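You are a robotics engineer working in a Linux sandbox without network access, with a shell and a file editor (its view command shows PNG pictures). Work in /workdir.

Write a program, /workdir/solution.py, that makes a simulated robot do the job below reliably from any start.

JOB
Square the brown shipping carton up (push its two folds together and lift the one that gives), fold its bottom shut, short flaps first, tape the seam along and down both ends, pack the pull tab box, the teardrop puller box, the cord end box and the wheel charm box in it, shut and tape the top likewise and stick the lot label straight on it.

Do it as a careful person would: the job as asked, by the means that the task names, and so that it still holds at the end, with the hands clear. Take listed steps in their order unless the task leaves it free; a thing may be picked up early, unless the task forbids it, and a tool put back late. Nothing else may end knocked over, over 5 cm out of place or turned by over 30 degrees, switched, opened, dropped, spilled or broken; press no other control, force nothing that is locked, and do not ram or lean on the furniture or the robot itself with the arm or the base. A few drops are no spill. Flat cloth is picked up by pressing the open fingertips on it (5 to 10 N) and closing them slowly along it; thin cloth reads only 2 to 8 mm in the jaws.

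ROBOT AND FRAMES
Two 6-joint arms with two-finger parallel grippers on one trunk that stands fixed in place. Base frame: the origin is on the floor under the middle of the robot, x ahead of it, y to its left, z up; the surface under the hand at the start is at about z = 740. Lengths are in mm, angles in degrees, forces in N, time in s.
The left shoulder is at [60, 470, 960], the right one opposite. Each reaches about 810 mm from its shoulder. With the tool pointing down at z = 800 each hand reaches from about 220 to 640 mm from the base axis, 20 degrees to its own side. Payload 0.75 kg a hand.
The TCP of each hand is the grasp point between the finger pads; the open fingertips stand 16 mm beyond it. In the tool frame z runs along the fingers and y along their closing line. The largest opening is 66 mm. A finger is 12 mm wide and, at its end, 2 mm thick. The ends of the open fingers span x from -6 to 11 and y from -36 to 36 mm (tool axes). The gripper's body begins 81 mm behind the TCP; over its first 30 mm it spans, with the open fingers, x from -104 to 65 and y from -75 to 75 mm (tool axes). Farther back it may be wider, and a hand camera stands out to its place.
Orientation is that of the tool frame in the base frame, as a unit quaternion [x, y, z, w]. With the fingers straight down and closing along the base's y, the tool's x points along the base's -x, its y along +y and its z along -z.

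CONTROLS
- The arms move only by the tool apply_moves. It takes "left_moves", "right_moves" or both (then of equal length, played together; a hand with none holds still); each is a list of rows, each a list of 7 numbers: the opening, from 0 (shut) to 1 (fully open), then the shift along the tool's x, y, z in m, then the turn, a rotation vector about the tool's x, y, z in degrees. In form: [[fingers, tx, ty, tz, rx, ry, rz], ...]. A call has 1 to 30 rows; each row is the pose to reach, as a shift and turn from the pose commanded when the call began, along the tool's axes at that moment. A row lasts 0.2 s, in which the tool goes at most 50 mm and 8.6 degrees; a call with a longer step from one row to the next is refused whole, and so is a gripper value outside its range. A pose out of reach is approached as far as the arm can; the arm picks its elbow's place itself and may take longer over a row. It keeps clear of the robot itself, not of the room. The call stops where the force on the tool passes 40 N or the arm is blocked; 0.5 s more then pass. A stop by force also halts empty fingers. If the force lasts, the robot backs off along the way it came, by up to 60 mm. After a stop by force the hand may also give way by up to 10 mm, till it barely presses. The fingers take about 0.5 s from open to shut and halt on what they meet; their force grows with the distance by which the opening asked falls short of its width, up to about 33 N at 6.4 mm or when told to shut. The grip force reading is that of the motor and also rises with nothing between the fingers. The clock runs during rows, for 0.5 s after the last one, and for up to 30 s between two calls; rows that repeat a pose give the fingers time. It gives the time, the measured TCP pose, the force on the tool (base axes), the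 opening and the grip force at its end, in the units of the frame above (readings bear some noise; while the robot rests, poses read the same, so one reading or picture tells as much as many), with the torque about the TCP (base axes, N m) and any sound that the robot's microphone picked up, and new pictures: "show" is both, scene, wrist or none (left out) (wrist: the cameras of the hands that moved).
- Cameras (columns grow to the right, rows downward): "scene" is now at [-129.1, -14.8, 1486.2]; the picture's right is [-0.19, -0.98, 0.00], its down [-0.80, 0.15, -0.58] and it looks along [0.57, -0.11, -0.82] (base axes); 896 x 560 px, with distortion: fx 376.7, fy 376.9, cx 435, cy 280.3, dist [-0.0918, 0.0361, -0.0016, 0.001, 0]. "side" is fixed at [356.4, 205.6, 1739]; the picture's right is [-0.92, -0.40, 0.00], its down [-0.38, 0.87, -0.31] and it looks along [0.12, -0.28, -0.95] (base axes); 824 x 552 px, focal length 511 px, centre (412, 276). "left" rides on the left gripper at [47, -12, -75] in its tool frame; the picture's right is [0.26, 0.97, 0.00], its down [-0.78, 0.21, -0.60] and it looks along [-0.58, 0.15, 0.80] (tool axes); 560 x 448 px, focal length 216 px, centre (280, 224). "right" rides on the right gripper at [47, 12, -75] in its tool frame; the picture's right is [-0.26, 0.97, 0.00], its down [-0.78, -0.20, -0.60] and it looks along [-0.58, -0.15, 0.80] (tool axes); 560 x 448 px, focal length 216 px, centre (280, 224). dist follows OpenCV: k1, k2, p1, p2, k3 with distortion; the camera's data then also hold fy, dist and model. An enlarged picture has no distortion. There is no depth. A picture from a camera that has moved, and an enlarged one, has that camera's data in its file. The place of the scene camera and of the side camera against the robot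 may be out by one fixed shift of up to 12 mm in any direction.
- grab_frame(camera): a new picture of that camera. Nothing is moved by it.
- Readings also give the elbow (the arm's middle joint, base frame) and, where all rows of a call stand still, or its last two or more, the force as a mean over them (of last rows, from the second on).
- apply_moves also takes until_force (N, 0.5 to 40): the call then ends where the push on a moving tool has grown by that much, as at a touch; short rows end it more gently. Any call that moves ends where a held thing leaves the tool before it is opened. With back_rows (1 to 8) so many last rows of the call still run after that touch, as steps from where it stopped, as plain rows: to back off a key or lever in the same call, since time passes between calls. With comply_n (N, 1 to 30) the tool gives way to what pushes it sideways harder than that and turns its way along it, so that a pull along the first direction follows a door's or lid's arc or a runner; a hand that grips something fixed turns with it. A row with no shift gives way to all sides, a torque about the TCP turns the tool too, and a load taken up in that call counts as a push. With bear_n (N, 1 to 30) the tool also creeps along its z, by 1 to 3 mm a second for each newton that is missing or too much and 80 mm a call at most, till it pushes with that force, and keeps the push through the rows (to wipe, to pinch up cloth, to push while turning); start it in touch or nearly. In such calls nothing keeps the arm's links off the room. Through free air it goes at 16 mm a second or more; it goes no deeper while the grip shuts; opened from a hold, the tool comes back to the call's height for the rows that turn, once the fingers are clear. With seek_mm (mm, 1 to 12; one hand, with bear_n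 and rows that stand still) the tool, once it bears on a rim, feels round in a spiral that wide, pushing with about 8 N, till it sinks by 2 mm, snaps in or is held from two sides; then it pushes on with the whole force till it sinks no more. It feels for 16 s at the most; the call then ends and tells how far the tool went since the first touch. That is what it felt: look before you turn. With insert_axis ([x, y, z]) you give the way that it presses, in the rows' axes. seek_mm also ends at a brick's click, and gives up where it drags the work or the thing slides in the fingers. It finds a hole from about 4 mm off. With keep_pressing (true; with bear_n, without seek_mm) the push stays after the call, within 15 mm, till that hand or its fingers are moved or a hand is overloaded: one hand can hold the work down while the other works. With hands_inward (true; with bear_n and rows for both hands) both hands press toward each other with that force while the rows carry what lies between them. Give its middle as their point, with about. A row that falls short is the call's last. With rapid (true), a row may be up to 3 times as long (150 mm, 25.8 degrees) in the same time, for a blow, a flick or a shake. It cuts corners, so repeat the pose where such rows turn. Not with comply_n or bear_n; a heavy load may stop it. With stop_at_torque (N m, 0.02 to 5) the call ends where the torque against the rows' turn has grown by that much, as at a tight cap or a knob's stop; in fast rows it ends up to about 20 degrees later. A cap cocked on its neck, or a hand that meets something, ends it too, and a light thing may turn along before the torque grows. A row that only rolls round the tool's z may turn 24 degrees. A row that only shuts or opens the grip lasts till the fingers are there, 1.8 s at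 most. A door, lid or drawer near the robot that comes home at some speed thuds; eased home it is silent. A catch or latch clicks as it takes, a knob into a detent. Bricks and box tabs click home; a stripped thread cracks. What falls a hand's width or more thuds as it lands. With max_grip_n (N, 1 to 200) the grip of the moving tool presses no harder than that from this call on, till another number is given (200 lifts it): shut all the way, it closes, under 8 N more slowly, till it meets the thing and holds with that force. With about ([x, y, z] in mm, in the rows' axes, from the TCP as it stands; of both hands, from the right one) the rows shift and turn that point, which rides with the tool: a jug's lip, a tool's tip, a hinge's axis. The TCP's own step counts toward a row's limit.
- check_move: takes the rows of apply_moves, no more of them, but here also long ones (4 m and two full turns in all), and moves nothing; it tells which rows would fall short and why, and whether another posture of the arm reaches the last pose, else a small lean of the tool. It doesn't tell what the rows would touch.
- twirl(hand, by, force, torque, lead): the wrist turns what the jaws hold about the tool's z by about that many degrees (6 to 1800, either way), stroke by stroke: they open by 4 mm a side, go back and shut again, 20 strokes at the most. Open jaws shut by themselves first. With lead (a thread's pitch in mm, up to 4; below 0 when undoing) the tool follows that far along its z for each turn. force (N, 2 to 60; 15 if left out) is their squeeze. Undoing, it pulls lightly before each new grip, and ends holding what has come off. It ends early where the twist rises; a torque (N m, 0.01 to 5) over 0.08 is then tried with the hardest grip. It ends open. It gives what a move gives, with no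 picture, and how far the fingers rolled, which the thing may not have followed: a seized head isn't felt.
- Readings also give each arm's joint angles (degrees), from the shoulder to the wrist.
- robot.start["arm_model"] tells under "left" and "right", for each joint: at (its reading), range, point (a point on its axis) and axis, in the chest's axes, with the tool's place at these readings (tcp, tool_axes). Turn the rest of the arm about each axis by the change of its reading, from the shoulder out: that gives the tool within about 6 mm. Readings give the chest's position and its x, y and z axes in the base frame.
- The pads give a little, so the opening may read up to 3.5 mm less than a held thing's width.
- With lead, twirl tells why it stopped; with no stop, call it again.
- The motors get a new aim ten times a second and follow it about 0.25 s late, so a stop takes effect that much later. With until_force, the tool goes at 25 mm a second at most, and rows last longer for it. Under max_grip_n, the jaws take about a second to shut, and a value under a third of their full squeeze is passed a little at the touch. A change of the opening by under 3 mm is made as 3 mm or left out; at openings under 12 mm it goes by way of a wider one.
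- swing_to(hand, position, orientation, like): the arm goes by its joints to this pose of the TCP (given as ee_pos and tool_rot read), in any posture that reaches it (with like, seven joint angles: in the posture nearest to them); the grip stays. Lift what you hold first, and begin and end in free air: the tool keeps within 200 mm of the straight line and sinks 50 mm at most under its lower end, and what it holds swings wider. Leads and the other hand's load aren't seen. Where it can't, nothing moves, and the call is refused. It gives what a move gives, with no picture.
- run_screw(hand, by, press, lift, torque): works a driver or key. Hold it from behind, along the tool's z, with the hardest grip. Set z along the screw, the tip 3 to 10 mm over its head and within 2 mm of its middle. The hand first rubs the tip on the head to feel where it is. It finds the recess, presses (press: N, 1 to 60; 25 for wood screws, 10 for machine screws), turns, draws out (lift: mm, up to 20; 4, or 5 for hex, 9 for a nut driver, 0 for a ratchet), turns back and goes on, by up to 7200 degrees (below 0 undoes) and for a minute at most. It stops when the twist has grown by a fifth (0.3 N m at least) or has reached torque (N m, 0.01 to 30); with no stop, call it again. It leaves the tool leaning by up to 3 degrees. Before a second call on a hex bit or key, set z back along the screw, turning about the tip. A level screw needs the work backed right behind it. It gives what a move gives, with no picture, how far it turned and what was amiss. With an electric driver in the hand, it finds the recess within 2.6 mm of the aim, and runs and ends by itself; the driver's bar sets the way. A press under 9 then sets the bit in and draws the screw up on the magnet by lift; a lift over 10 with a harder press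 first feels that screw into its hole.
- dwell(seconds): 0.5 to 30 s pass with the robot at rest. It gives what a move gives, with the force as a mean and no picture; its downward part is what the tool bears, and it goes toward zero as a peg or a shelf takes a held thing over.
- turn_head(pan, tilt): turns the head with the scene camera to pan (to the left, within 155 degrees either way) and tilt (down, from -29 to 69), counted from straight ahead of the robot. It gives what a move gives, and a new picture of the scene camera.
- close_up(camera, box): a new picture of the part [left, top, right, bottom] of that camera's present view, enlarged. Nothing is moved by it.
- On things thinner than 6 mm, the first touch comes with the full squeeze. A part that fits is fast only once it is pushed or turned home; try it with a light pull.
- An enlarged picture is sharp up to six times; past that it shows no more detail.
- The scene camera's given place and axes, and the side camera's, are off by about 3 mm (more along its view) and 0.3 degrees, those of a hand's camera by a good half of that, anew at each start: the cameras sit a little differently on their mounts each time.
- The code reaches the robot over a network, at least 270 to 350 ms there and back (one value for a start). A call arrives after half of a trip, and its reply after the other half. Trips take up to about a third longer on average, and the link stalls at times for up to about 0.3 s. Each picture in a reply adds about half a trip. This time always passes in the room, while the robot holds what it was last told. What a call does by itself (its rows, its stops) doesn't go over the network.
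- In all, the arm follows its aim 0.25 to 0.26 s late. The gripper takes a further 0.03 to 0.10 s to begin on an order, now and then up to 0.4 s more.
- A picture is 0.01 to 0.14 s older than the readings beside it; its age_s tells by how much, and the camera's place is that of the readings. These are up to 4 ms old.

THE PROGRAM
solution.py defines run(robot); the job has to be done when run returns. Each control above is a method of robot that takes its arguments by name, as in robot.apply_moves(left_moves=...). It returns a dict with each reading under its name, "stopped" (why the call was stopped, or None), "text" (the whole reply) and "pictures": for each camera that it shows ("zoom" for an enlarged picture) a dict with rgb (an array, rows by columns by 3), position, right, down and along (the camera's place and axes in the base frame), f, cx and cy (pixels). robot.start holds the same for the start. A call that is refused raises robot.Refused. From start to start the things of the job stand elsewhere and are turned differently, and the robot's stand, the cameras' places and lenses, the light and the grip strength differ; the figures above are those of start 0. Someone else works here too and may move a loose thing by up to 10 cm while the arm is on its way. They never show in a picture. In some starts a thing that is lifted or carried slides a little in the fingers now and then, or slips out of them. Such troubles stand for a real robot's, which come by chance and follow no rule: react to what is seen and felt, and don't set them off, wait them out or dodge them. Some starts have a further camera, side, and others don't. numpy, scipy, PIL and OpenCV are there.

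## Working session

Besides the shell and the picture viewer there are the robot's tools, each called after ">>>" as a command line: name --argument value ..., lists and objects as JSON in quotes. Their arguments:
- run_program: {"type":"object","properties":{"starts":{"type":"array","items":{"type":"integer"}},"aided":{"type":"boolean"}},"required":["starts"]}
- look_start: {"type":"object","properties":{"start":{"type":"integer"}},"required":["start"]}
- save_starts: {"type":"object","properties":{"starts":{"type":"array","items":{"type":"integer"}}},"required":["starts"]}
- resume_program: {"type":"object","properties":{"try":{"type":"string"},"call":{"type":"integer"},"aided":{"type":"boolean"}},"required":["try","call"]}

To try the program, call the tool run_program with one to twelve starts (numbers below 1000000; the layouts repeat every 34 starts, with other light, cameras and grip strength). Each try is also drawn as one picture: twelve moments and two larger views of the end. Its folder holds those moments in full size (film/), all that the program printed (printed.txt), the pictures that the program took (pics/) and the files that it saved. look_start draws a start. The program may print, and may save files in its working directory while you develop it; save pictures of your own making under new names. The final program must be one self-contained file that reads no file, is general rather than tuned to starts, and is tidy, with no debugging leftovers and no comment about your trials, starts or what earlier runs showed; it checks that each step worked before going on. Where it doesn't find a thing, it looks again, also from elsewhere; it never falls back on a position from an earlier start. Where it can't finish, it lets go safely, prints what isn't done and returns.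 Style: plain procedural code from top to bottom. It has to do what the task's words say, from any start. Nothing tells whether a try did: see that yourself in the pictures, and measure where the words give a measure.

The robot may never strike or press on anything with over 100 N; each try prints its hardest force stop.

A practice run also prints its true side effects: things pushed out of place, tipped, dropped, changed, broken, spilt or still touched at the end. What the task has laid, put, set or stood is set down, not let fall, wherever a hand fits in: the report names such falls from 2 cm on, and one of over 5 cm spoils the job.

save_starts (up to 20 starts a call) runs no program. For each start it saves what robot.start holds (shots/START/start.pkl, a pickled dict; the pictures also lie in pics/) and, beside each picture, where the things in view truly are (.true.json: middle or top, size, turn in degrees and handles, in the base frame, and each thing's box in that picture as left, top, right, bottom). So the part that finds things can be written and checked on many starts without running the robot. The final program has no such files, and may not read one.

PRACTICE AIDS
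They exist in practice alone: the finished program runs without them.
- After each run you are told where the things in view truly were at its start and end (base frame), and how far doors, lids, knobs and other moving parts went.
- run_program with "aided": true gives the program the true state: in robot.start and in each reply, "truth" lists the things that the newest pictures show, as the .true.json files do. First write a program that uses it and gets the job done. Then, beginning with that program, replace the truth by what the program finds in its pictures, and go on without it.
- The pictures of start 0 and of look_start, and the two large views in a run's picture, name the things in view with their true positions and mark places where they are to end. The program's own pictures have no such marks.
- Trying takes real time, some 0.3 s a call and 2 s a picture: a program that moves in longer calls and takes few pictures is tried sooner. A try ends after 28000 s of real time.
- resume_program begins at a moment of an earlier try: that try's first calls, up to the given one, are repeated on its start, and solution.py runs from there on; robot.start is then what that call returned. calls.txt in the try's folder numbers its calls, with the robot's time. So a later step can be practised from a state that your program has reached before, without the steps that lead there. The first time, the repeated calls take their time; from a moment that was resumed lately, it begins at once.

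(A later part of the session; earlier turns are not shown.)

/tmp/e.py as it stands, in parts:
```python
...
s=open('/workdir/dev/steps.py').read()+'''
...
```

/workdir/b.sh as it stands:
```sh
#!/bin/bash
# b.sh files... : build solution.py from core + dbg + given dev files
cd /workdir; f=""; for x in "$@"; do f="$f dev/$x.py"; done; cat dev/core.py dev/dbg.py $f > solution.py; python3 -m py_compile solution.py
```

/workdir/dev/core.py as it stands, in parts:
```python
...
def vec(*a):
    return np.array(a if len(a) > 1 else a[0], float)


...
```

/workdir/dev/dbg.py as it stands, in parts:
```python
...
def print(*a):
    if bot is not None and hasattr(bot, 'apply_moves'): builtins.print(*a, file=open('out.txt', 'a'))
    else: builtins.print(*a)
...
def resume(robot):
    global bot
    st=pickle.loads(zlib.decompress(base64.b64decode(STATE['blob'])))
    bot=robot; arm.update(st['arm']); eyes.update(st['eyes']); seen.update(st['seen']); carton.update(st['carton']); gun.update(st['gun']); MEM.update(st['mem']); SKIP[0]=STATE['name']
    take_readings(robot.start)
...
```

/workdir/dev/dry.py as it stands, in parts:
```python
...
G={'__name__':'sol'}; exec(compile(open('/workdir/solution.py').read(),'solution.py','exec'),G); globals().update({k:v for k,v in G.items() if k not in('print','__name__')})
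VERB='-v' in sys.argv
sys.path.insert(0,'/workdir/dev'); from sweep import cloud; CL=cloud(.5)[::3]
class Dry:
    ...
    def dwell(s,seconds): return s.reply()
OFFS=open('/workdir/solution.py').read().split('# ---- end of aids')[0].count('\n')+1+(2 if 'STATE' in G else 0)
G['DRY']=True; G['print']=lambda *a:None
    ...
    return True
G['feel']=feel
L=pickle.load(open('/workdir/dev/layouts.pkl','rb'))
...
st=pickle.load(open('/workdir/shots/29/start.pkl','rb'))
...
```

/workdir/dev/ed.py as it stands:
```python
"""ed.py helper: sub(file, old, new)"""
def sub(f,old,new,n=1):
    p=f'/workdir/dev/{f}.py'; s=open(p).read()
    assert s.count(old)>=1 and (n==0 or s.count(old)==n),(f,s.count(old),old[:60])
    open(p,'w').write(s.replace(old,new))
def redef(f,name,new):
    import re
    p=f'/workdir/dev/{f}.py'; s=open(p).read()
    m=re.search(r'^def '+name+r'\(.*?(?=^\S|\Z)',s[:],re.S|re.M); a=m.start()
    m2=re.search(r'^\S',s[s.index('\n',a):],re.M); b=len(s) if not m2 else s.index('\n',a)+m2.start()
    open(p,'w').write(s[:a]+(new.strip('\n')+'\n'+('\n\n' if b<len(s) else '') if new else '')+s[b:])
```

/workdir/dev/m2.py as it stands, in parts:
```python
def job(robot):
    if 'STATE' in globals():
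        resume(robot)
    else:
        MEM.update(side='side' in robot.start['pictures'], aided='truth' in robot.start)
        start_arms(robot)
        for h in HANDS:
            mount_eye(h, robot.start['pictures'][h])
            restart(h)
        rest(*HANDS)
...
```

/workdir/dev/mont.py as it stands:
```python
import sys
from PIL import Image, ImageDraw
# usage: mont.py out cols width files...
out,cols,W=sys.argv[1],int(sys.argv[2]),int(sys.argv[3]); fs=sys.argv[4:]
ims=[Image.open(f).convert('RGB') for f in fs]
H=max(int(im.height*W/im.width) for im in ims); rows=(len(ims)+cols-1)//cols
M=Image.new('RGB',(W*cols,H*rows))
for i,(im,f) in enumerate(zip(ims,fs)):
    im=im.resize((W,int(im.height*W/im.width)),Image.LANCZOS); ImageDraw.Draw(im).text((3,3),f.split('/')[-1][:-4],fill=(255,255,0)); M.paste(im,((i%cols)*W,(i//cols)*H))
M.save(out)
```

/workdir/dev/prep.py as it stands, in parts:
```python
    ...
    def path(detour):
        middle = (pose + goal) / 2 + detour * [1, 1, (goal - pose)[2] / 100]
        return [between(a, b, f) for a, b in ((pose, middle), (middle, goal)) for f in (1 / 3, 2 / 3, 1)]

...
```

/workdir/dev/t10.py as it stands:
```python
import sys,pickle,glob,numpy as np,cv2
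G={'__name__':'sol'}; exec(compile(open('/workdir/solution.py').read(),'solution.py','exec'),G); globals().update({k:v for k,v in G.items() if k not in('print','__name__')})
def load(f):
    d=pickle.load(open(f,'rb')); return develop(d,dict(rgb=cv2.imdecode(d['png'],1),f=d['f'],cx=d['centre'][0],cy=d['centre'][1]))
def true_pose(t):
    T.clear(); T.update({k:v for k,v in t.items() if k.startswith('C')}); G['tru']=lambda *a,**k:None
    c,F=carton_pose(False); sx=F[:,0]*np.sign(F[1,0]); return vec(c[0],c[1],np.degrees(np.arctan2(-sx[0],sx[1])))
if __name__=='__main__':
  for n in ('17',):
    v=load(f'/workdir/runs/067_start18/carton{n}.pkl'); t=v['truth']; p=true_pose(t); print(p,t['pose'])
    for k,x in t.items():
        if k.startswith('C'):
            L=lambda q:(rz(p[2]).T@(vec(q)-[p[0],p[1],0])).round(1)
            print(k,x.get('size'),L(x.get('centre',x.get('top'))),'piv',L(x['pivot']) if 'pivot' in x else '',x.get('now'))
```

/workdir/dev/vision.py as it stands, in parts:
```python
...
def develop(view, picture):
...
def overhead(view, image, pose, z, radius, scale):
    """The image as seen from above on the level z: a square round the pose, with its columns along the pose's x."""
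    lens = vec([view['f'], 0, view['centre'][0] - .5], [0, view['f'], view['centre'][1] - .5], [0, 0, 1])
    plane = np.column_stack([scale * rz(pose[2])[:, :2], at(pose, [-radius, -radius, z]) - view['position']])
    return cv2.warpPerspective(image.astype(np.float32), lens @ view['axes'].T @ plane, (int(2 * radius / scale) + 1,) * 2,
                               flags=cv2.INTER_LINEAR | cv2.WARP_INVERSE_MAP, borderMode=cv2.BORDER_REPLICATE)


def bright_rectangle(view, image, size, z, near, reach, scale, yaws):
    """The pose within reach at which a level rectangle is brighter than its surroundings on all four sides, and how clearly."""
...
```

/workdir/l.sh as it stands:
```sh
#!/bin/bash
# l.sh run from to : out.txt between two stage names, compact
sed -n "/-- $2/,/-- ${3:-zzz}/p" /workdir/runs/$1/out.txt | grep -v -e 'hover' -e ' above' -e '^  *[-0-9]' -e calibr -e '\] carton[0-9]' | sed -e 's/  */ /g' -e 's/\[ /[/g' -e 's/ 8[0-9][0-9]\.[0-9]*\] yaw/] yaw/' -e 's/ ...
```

```bash
cd /workdir && python3 - <<'P'
import sys; sys.path.insert(0,'/workdir/dev')
from ed import *
sub('dry',"G['feel']=feel","G['feel']=feel; G['lag']=lambda h:np.zeros(3); G['require']=lambda *a:None")
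P
python3 dev/dry.py 6 9 18 0 2>&1 | cut -c1-170;  python3 dev/dry.py -v 0 2>&1 | grep -E 'tape_seam|take_gun|put_gun' | sed 's/  */ /g' | cut -c1-120 | tail -32
```

```text
== layout 6
L stick_label:1340 l [ 394. -136.  931.] [ 59.  40.  76. 106.  10. 160.] pitch 10
L stick_label:1341 l [ 394. -136.  931.] [ 58.  40.  77. 105.  10. 159.] pitch 10
L stick_label:1341 l [ 394. -136.  931.] [ 59.  40.  76. 106.  10. 160.] pitch 10
L stick_label:1341 l [ 394. -136.  931.] [ 58.  40.  77. 105.  10. 160.] pitch 10
L stick_label:1343 l [ 391. -131.  848.] [ 58.  48.  80. 144.  17. 120.] pitch 10
== layout 9
L attempt:1387 stand_carton_up:1760 r [462. -45. 988.] [ 39.  33.  57.  24.  70. -56.] jump 30
== layout 18
L square_carton:1699 hold_lip:1667 l [ 328. -162.  746.] [ 75.  63.  58. -60.  30.   6.] plate 178
L square_carton:1699 hold_lip:1668 l [ 341. -170.  744.] [ 74.  66.  52. -55.  31.   1.] j1 margin 4
L square_carton:1699 hold_lip:1670 l [ 341. -170.  744.] [ 74.  65.  52. -55.  31.   0.] j1 margin 4
L square_carton:1699 hold_lip:1674 l [ 341. -170.  744.] [ 73.  66.  53. -51.  32.   1.] j1 margin 4
L attempt:1387 square_carton:1734 l [338. -99. 900.] [ 72.  33.  80. -50.  32.  -6.] j1 margin 4
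L take_label:1328 l [545.  14. 815.] [ 58.  66.  48. -76.  59.  16.] j1 margin 4
L take_label:1329 l [545.  14. 815.] [ 58.  66.  50. -76.  60.  16.] j1 margin 4
L take_label:1329 l [545.  14. 815.] [ 58.  66.  48. -75.  59.  16.] j1 margin 4
L take_label:1329 l [545.  14. 815.] [ 58.  66.  50. -76.  60.  16.] j1 margin 4
L take_label:1330 l [545.  14. 815.] [ 58.  66.  50. -76.  60.  16.] j1 margin 4
L take_label:1332 l [496.   7. 935.] [ 63.  47.  58. -71.  66.   9.] j1 margin 4
L stick_label:1340 l [ 394. -130.  931.] [ 58.  39.  78. 110.  10. 156.] pitch 10
L stick_label:1341 l [ 394. -130.  931.] [ 58.  39.  79. 109.  11. 156.] pitch 10
L stick_label:1341 l [ 394. -130.  931.] [ 58.  39.  78. 110.  10. 156.] pitch 10
L stick_label:1341 l [ 394. -130.  931.] [ 58.  39.  79. 109.  11. 156.] pitch 10
L stick_label:1343 l [ 391. -125.  848.] [ 58.  47.  82. 145.  18. 119.] pitch 11
== layout 0
L tape_seam:1202 r [ 440. -249. 1026.] [ 37. -0. 142. -161. 54. -36.]
L tape_seam:1205 r [ 428. -219. 780.] [ 38. 13. 144. -162. 71. -7.]
L tape_seam:1206 r [ 428. -219. 780.] [ 38. 14. 145. -162. 69. -7.]
L tape_seam:1206 r [ 428. -219. 780.] [ 38. 14. 144. -162. 69. -7.]
L tape_seam:1206 r [ 428. -219. 780.] [ 38. 14. 145. -162. 69. -7.]
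L tape_seam:1208 r [ 423. -206. 794.] [ 43. 9. 143. -161. 66. -6.]
L tape_seam:1210 r [ 423. -206. 830.] [ 43. 2. 142. -158. 58. -10.]
L tape_seam:1213 r [ 412. -178. 854.] [ 48. -0. 138. -147. 55. -22.]
L tape_seam:1215 r [ 410. -172. 848.] [ 49. 2. 138. -146. 55. -21.]
L tape_seam:1217 r [378. -88. 848.] [ 64. 9. 127. -128. 59. -32.]
L tape_seam:1219 l [407. -10. 840.] [ 38. 53. 62. 43. 68. -104.]
L tape_seam:1223 r [356. -32. 848.] [ 79. 26. 100. -110. 64. -74.]
L tape_seam:1223 r [344. 1. 848.] [ 84. 38. 82. -104. 66. -96.]
L tape_seam:1223 r [336. 22. 848.] [ 85. 43. 73. -102. 67. -103.]
L tape_seam:1223 r [330. 37. 848.] [ 86. 46. 67. -102. 67. -108.]
L tape_seam:1225 r [329. 39. 831.] [ 86. 50. 64. -105. 68. -112.]
L tape_seam:1227 r [333. 30. 830.] [ 85. 48. 67. -105. 69. -114.]
L tape_seam:1229 r [333. 30. 790.] [ 85. 54. 65. -106. 70. -109.]
L tape_seam:1234 r [333. 30. 790.] [ 84. 48. 72. -107. 69. -101.]
L tape_seam:1234 r [333. 30. 790.] [ 83. 45. 77. -108. 69. -94.]
L tape_seam:1234 r [333. 30. 790.] [ 82. 41. 82. -109. 69. -86.]
L tape_seam:1234 r [333. 30. 790.] [ 81. 38. 87. -111. 69. -77.]
L tape_seam:1234 r [333. 30. 790.] [ 80. 34. 94. -113. 68. -66.]
L tape_seam:1236 r [315. 48. 886.] [ 83. 25. 88. -106. 65. -77.]
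L tape_seam:1237 l [446. 152. 936.] [ 20. 32. 75. 49. 85. -111.]
L tape_seam:1239 r [ 406. -217. 896.] [ 42. -14. 142. -150. 44. -24.]
L put_gun_down:1184 r [ 390. -450. 912.] [ 35. -10. 111. -32. 60. -12.]
L put_gun_down:1184 r [ 390. -450. 912.] [-20. -2. 125. 68. 74. -4.]
L put_gun_down:1184 r [ 390. -450. 912.] [-27. 15. 122. 60. 78. -15.]
L put_gun_down:1186 r [ 429. -511. 791.] [ -9. 25. 111. 8. 49. -16.]
L put_gun_down:1187 r [ 435. -520. 774.] [ -7. 26. 113. 0. 40. -13.]
L put_gun_down:1189 r [ 435. -520. 954.] [ -7. 6. 101. -0. 72. -13.]
```

```bash
cd /workdir && cat > r.sh <<'E'
#!/bin/bash
# r.sh [UNTIL=stage] run:mark ... : build solution.py for resumes at these marks; prints the call numbers
cd /workdir
python3 - "$@" > dev/_state.py <<'P'
import sys,glob,json
S=[]
for a in sys.argv[1:]:
    if '=' in a: print('%s=%r'%tuple(a.split('='))); continue
    run,mk=a.split(':'); d=sorted(glob.glob(f'/workdir/runs/{run}*'),key=len)[0]
    L=[l for l in open(d+'/marks.txt') if l.split()[0]==mk][-1]; st=json.loads(L.split(' ',1)[1]); S.append(st)
    print(d.split('/')[-1],[l.strip() for l in open(d+'/calls.txt') if 'dwell' in l and abs(float(l.split()[1])-st['time'])<.6],file=sys.stderr)
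print('STATES=%r'%S)
P
./b.sh _state vision find steps prep m2
E
sed -i "s/    st=pickle.loads(zlib.decompress(base64.b64decode(STATE\['blob'\])))/    STATE=min(STATES,key=lambda s:abs(s['time']-robot.start['time'])); st=pickle.loads(zlib.decompress(base64.b64decode(STATE['blob'])))/" dev/dbg.py; sed -i "s/'STATE' in globals/'STATES' in globals/" dev/m2.py; sed -i "s/'STATE' in G/'STATES' in G/" dev/dry.py; ./r.sh UNTIL=flip 067_start6:gunb 067_start18:gunb
```

```text
067_start6 ['335 564.8 s dwell']
067_start18 ['357 575.4 s dwell']
```

>>> resume_program --try "067_start6" --call 335 --aided true

```text
start 6: the program ran to its end; ended at 623 s after 41 calls; force stops 1, the hardest at 40 N; side effects: lot carton back bottom is still touched; lot carton front bottom is still touched; tape gun is still touched; picture: runs/068_start6/film.png
truly, at the start (base frame, mm): brown shipping carton middle [370.0, -240.0, 742.0], turned -90.0 degrees; pull tab box middle [265.0, -31.0, 757.0], turned 176.0 degrees; brown shipping carton inside top [330.0, -240.0, 818.0], turned -90.0 degrees; teardrop puller box middle [265.0, 91.0, 757.0], turned -38.0 degrees; cord end box middle [458.0, -63.0, 757.0], turned 121.0 degrees; wheel charm box middle [423.0, 71.0, 757.0], turned -21.0 degrees; lot label middle [554.0, 15.0, 815.0], turned -90.0 degrees; brown shipping carton left wall middle [370.0, -205.0, 748.0], turned to 2.0 degrees (shut 90.0, open 0.0); brown shipping carton back wall middle [370.0, -390.0, 751.0], turned to 178.0 degrees (shut 90.0, open 0.0); brown shipping carton front top flap middle [454.0, -240.0, 742.0], turned to 0.0 degrees (shut 90.0, open 0.0); brown shipping carton left top flap middle [450.0, -205.0, 748.0], turned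 to 0.0 degrees (shut 90.0, open 0.0); brown shipping carton back top flap middle [454.0, -390.0, 751.0], turned to 0.0 degrees (shut 90.0, open 0.0); brown shipping carton left bottom flap middle [290.0, -205.0, 748.0], turned to 0.0 degrees (shut 90.0, open 0.0); brown shipping carton front bottom flap middle [286.0, -240.0, 742.0], turned to 0.0 degrees (shut 90.0, open 0.0); brown shipping carton back bottom flap middle [286.0, -390.0, 751.0], turned to 0.0 degrees (shut 90.0, open 0.0); label feeder middle [580.0, 15.0, 777.0], turned -90.0 degrees
truly, at the end (base frame, mm): brown shipping carton middle [298.0, -99.0, 869.0], turned -67.0 degrees; pull tab box middle [450.0, 283.0, 757.0], turned -91.0 degrees; brown shipping carton inside top [367.0, -66.0, 908.0], turned -67.0 degrees; teardrop puller box middle [533.0, 288.0, 757.0], turned 90.0 degrees; cord end box middle [493.0, 65.0, 757.0], turned 103.0 degrees; wheel charm box middle [370.0, 288.0, 757.0], turned -90.0 degrees; lot label middle [554.0, 15.0, 815.0], turned -90.0 degrees; brown shipping carton left bottom flap middle [338.0, 0.0, 906.0], turned to 89.5 degrees (shut 90.0, open 0.0); red tape gun middle [516.0, -218.0, 1109.0], turned 13.0 degrees; brown shipping carton front bottom flap middle [331.0, -80.0, 919.0], turned to 83.3 degrees (shut 90.0, open 0.0); brown shipping carton back bottom flap middle [405.0, -54.0, 920.0], turned to 82.6 degrees (shut 90.0, open 0.0); brown shipping carton left wall middle [325.0, 32.0, 861.0], turned to 88.2 degrees (shut 90.0, open 0.0); brown shipping carton back wall middle [441.0, -42.0, 869.0], turned to 91.8 degrees (shut 90.0, open 0.0); brown shipping carton right bottom flap middle [398.0, -135.0, 916.0], turned to 90.5 degrees (shut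 90.0, open 0.0); brown shipping carton left top flap middle [328.0, 26.0, 781.0], turned to 1.0 degrees (shut 90.0, open 0.0); brown shipping carton front top flap middle [301.0, -104.0, 785.0], turned to 0.9 degrees (shut 90.0, open 0.0)
truly, parts that move: brown shipping carton left wall turns from 90 (shut) to 0 (open) degrees: 2 at the start, 2 to 135 on the way, 88.2 at the end; brown shipping carton back wall turns from 90 (shut) to 0 (open) degrees: 178 at the start, 45 to 178 on the way, 91.8 at the end; brown shipping carton front top flap turns from 90 (shut) to 0 (open) degrees: 0 at the start, -0.8 to 2.4 on the way, 0.9 at the end; brown shipping carton left top flap turns from 90 (shut) to 0 (open) degrees: 0 at the start, 0 to 1.2 on the way, 1 at the end; brown shipping carton back top flap turns from 90 (shut) to 0 (open) degrees: 0 at the start, 0 to 2.7 on the way, 1.2 at the end; brown shipping carton left bottom flap turns from 90 (shut) to 0 (open) degrees: 0 at the start, 0 to 90 on the way, 89.5 at the end; brown shipping carton front bottom flap turns from 90 (shut) to 0 (open) degrees: 0 at the start, -0.6 to 90.3 on the way, 83.3 at the end; brown shipping carton back bottom flap turns from 90 (shut) to 0 (open) degrees: 0 at the start, -7.1 to 90.3 on the way, 82.6 at the end
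```

```bash
cd /workdir; CUT=200 ./l.sh 068_start6 gunb; tail -n 14 runs/068_start6/log.txt | cut -c1-150; grep -E 'park|teard|cord' runs/067_start6/out.txt | sed 's/  */ /g' | cut -c1-100 | head -20
```

```text
[565] -- gunb
[585] gun true roller [-180.5 -30.7 11.2] rot [0.3 2.4 -0.2] seen [-179. -32.2 5. ]
[590] gun01 [-0.7 -0.4 -2.1 -0.8 2.8 -0.2] share 0.63
[590] gun true roller [-179.6 -32.2 11.3] rot [0.1 2.5 0.4] seen [-179.3 -31.8 12.4]
[594] -- tapeb
located t=594 d [-0.7 1.8] yaw -0.9 bbf=90 fbf=90 lbf=90 rbf=90 | L [3.9 -0.7 -1. ] R [-3.3 1.3 0.8] roller [-422. -72.7 836.1] a 50
shut t=600 d [8.5 1.6] yaw -0.9 tilt 5 bbf=90 fbf=90 lbf=90 rbf=90 | L [6. 1.1 1.3] R [-2.6 0.8 1.2] roller [-431.7 -71.6 836.4] a 50
[616] gun03 [-0.2 -0.1 0.1 -0.1 -90.8 0. ] share 0.32
[616] gun true roller [-136.9 -31.1 129.9] rot [0.4 41.9 -0.5] seen [-0.1 -32.5 -181.4]
 !! limit right [467.2 -215.6 1115.8] [34.7 6. 130.2 -172.9 70.2 -23.1]
 >> right hand out of reach, approached as far as the arm can: row 5 (row 5: joint 4 at its end (1 is at the shoulder); short by 2.0 mm and 4.0 degrees)
 !! limit right [466.5 -213.7 1118. ] [35.1 8.2 129.4 -172.9 75.2 -22.7]
TROUBLE a pose was out of reach ['run:1839', 'job:1822', 'tape_seam:1207', 'go:293', 'move:289', 'send:511', 'send:253']
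567 take_gun:1175 grip_gun:1140 hover:838 r [466 -265 978] e[1.2 -0.1 3.8] r[-0 -0 0] F[3 0 -6] w22.6 q[2 20 109 82 75 -11]
572 take_gun:1175 grip_gun:1140 hover:839 r [361 -665 844] e[-1.5 -2.2 -0.4] r[-0 0 0] F[0 -0 4] w66.1 q[-33 14 116 -0 50 -43]
574 take_gun:1175 grip_gun:1142 r [362 -665 802] e[-1.9 -0.4 -0.6] r[-0 0 0] F[1 -0 4] w66.1 q[-32 20 118 -0 42 -42]
576 take_gun:1175 grip_gun:1143 settle:309 r [362 -665 802] e[0.6 0.5 -0.4] r[0 0 -0] F[-3 2 2] w66.1 q[-32 20 117 0 43 -42]
579 take_gun:1175 grip_gun:1144 r [362 -665 774] e[0.3 1.5 -1.4] r[0 -0 0] F[2 -1 5] w21.8 q[-32 24 118 1 38 -43]
585 take_gun:1176 r [390 -450 882] e[1.9 -0.7 0.5] r[1 0 -1] F[8 -6 -11] w21.8 q[-27 20 124 61 75 -19]
590 take_gun:1178 r [400 -420 990] e[2.8 -2.5 0.7] r[1 0 -1] F[10 -5 -10] w21.8 q[-26 2 138 88 76 -2]
600 tape_seam:1203 hold_shut:1065 l [341 -10 913] e[-1.4 6 1.3] r[1 0 -0] F[7 -11 15] w32.2 q[58 24 85 5 45 -12]
616 tape_seam:1204 r [439 -236 1099] e[0.9 1.1 0 ] r[-1 -0 0] F[-8 -4 -5] w21.8 q[39 -11 134 -151 32 -47]
623 tape_seam:1207 r [313 -258 1026] e[-0.4 0.1 -0.1] r[-0 0 0] F[8 5 -8] w21.8 q[36 9 129 -172 75 -23]
[67] search teardrop puller box None
[67] search cord end box None
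[79] -- park
[88] hover teard [-2.9 -1.4 -0.5] [-3.3 3.5 -0.5]
[100] lifted teard in hand [ 8.5 -0.3 -6. ] tilt 8 w 54.5
[112] above teard in hand [16.4 -4.1 -7.1] tilt 14 w 54.5
[120] parked teard [-3. 4. -1.]
[157] parked wheel [-2. 2. 0.]
[198] parked pull [-4. 7. 1.]
[208] search cord end box None
[226] hover cord [-162.3 346.7 -30.5] [-162.8 346.8 -30. ]
park_box: stopped in row 3 (left hand): the force on the tool passed its limit at 40 N (the readings
[249] hover cord [-162.3 346.4 -31. ] [-168.3 346.1 -31.5]
[260] lifted cord in hand [-303.2 184.3 134.9] tilt 0 w 54.5
[269] above cord in hand [-297.8 -70.6 170.6] tilt 0 w 54.5
[278] parked cord [ 72. 353. -31.]
[280] search cord end box None
```

```bash
cd /workdir && awk '$2>60 && $2<70 || $2>205 && $2<212' runs/067_start6/calls.txt | tr '\n' ';' | cut -c1-900; echo; ls runs/067_start6/pics | wc -l; ls runs/067_start6/pics | grep png | sed -n '20,75p' | tr '\n' ' '; python3 - <<'P'
import json,pickle,zlib,base64
for l in open('/workdir/runs/067_start6/marks.txt').readlines()[:1]:
    st=pickle.loads(zlib.decompress(base64.b64decode(json.loads(l.split(' ',1)[1])['blob']))); print({k:v.round() for k,v in st['seen'].items()})
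P
```

```text
33 66.3 s swing_to;34 67.4 s swing_to;35 67.8 s close_up;36 68.4 s close_up;37 69.0 s close_up;38 69.6 s close_up;136 208.2 s apply_moves;137 208.6 s close_up;138 209.2 s close_up;139 211.8 s apply_moves;

374
032_zoom.png 034_zoom.png 036_zoom.png 040_zoom.png 044_zoom.png 045_zoom.png 046_zoom.png 047_zoom.png 048_zoom.png 049_zoom.png 050_zoom.png 052_zoom.png 053_zoom.png 054_zoom.png 055_zoom.png 056_zoom.png 057_zoom.png 058_zoom.png 059_zoom.png 062_zoom.png 063_zoom.png 068_zoom.png 069_left.png 070_scene.png 079_left.png 080_scene.png 086_left.png 087_scene.png 093_left.png 094_scene.png 096_zoom.png 097_zoom.png 098_zoom.png 102_zoom.png 103_left.png 104_scene.png 110_left.png 111_scene.png 113_left.png 114_scene.png 119_left.png 120_scene.png 122_zoom.png 123_zoom.png 124_zoom.png 128_zoom.png 129_left.png 130_scene.png 138_left.png 139_scene.png 144_left.png 145_scene.png 150_left.png 151_scene.png 153_zoom.png 154_zoom.png {'flat carton': array([ 367., -240.,    0.]), 'tape gun': array([ 397., -640.,   10.]), 'label': array([550.,  14.,   0.]), 'pull tab box': array([262., -32., 176.]), 'teardrop puller box': array([262.,  90., 142.]), 'cord end box': array([454., -63., 121.]), 'wheel charm box': array([419.,  70., 159.])}
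```

```bash
cd /workdir && python3 dev/mont.py v/a.png 4 380 runs/067_start6/pics/{144_left,151_scene,153_zoom,154_zoom}.png; python3 -c "
import json
for n in ('153_zoom','154_zoom'):
    d=json.load(open('/workdir/runs/067_start6/pics/%s.json'%n)); print({k:d[k] for k in d if k in('camera','time','f')})"
```

```text
{'f': 318.5}
{'f': 3056.2}
```

View /workdir/v/a.png

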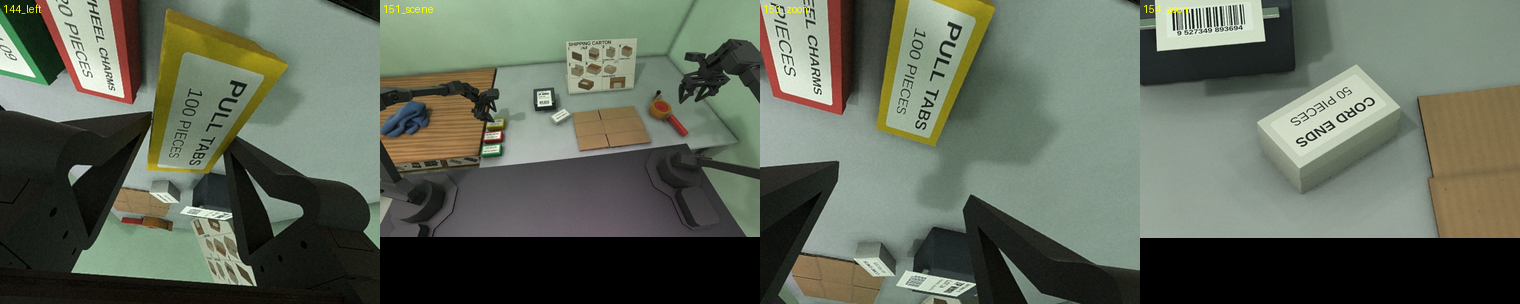

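```bash
cd /workdir && cat > dev/t14.py <<'P'
exec(open('/workdir/dev/t10.py').read().split("if __name__")[0])
import json
from PIL import Image
def pic(f):
    d=json.load(open(f[:-4]+'.json')); rgb=np.array(Image.open(f).convert('RGB'))
    return develop(dict(position=vec(d['position']),axes=np.column_stack([d[k] for k in('right','down','along')]),size=vec(rgb.shape[1::-1])),dict(rgb=rgb,f=d['f'],cx=d['cx'],cy=d['cy']))
if __name__=='__main__':
    v=pic('/workdir/runs/067_start6/pics/154_zoom.png')
    for size in ((90,52),(77,39)):
        p,c=bright_rectangle(v,v['white'],size,774,vec(454,-63),16,2,range(0,180,4)); print(size,p,'%.2f'%c,*bright_rectangle(v,v['white'],size,774,p,5,.5,p[2]+np.arange(-4,4.1,.5)))
    o=overhead(v,v['white'],p,774,60,1); print((np.exp(o[60,::3])).round().astype(int)); print(np.exp(o[::3,25]).round().astype(int))
P
python3 dev/t14.py; cat runs/067_start6/pics/154_zoom.json | cut -c1-400; ls runs/067_start6/pics | grep -c true
```

```text
(90, 52) [452.  -59.5 120. ] 0.82 [452.7 -59.7 121. ] 0.7208975801865259
(77, 39) [473.8 -74.   16. ] 0.44 [472.8 -74.3  18. ] 0.27890726923942566
[ 95  82  90  93  97 102 107 109 184 184 196 200 197 166  73 200 197 197 198 195 198 184 196 181 178 171 119 119 118 117 118 118 115  93  90  87  86  86  82  81  81]
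[ 78  76  75  75  77  77  63 107 116 118 100 102 103 104 105 110 132 170 184 184 184 184 185 186 186 186 194 202 203 201 205 204 204 204 202  61  85 204 202 189 186]
{"position": [-125.3, -10.1, 1489.8], "right": [-0.1218, -0.9926, 0.0], "down": [-0.7836, 0.0962, -0.6137], "along": [0.6092, -0.0748, -0.7895], "f": 3056.2, "cx": 515.6, "cy": 332.5, "age_s": 0.05}
0
```

```bash
cd /workdir && cat > dev/t15.py <<'P'
exec(open('/workdir/dev/t14.py').read().split("if __name__=='__main__':\n    v=pic")[0])
import zlib,base64
st=pickle.loads(zlib.decompress(base64.b64decode(json.loads(open('/workdir/runs/067_start6/marks.txt').readline().split(' ',1)[1])['blob'])))
v=pic('/workdir/runs/067_start6/pics/154_zoom.png'); e=st['eyes']['scene']; v.update(position=e['position'],axes=e['axes']); near=st['seen']['cord end box']; print(near)
for dx in (0,.5,1,1.5):
    p,c=bright_rectangle(v,v['white'],(90,52),774,near+[dx,dx,0],16,2,range(0,180,4)); print(p,'%.2f'%c,*bright_rectangle(v,v['white'],(90,52),774,p,5,.5,p[2]+np.arange(-4,4.1,.5)))
o=overhead(v,v['white'],near,774,60,.5); print((np.exp(o[120,20:42])).round().astype(int),np.exp(o[120,200:222]).round().astype(int)); print(np.exp(o[58:80,50]).round().astype(int),np.exp(o[162:184,50]).round().astype(int))
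P
python3 dev/t15.py
```

```text
[453.7 -63.4 121. ]
[453.7 -63.4 120. ] 0.83 [453.7 -63.4 121. ] 0.7196392665306727
[454.2 -62.9 120. ] 0.83 [453.8 -63.2 120.5] 0.7225317656993866
[454.7 -62.4 120. ] 0.83 [453.4 -63.2 120.5] 0.7177841663360596
[453.5 -62.9 120. ] 0.82 [453.7 -63.4 121. ] 0.7207225263118744
[134 134 134 133 132 132 132 132 133 134 140 162 178 180 179 179 179 179 180 180 179 180] [186 185 187 188 187 186 186 188 190 178 153 142 139 137 136 135 133 131 128 127 126 125]
[123 125 126 126 124 123 123 124 125 124 129 151 173 178 179 179 178 178 177 177 176 177] [182 181 181 182 182 182 181 181 179 164 136 113 106 104 104 102 101 101 102 103 103 100]
```

```bash
cd /workdir && awk '$2>196 && $2<232' runs/067_start6/calls.txt | tr '\n' ';' | cut -c1-900; echo; ls runs/067_start6/pics | grep png | awk -F_ '$1>150 && $1<185' | tr '\n' ' '; cd runs/067_start6/pics; python3 /workdir/dev/mont.py /workdir/v/a.png 4 380 $(ls | grep zoom.png | awk -F_ '$1>154' | head -4)
```

```text
127 196.5 s apply_moves;128 197.8 s apply_moves;129 198.2 s grab_frame;130 198.7 s grab_frame;131 200.2 s apply_moves;132 200.6 s close_up;133 201.2 s close_up;134 202.3 s close_up;135 203.9 s apply_moves;136 208.2 s apply_moves;137 208.6 s close_up;138 209.2 s close_up;139 211.8 s apply_moves;140 218.0 s apply_moves;141 218.5 s close_up;142 219.3 s close_up;143 221.3 s apply_moves;144 226.3 s apply_moves;145 226.7 s close_up;146 227.3 s close_up;147 228.0 s grab_frame;148 228.5 s grab_frame;149 230.1 s apply_moves;150 231.4 s apply_moves;

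151_scene.png 153_zoom.png 154_zoom.png 155_zoom.png 158_zoom.png 159_zoom.png 163_zoom.png 164_zoom.png 168_zoom.png 169_zoom.png 170_left.png 171_scene.png 181_zoom.png 182_zoom.png 
```

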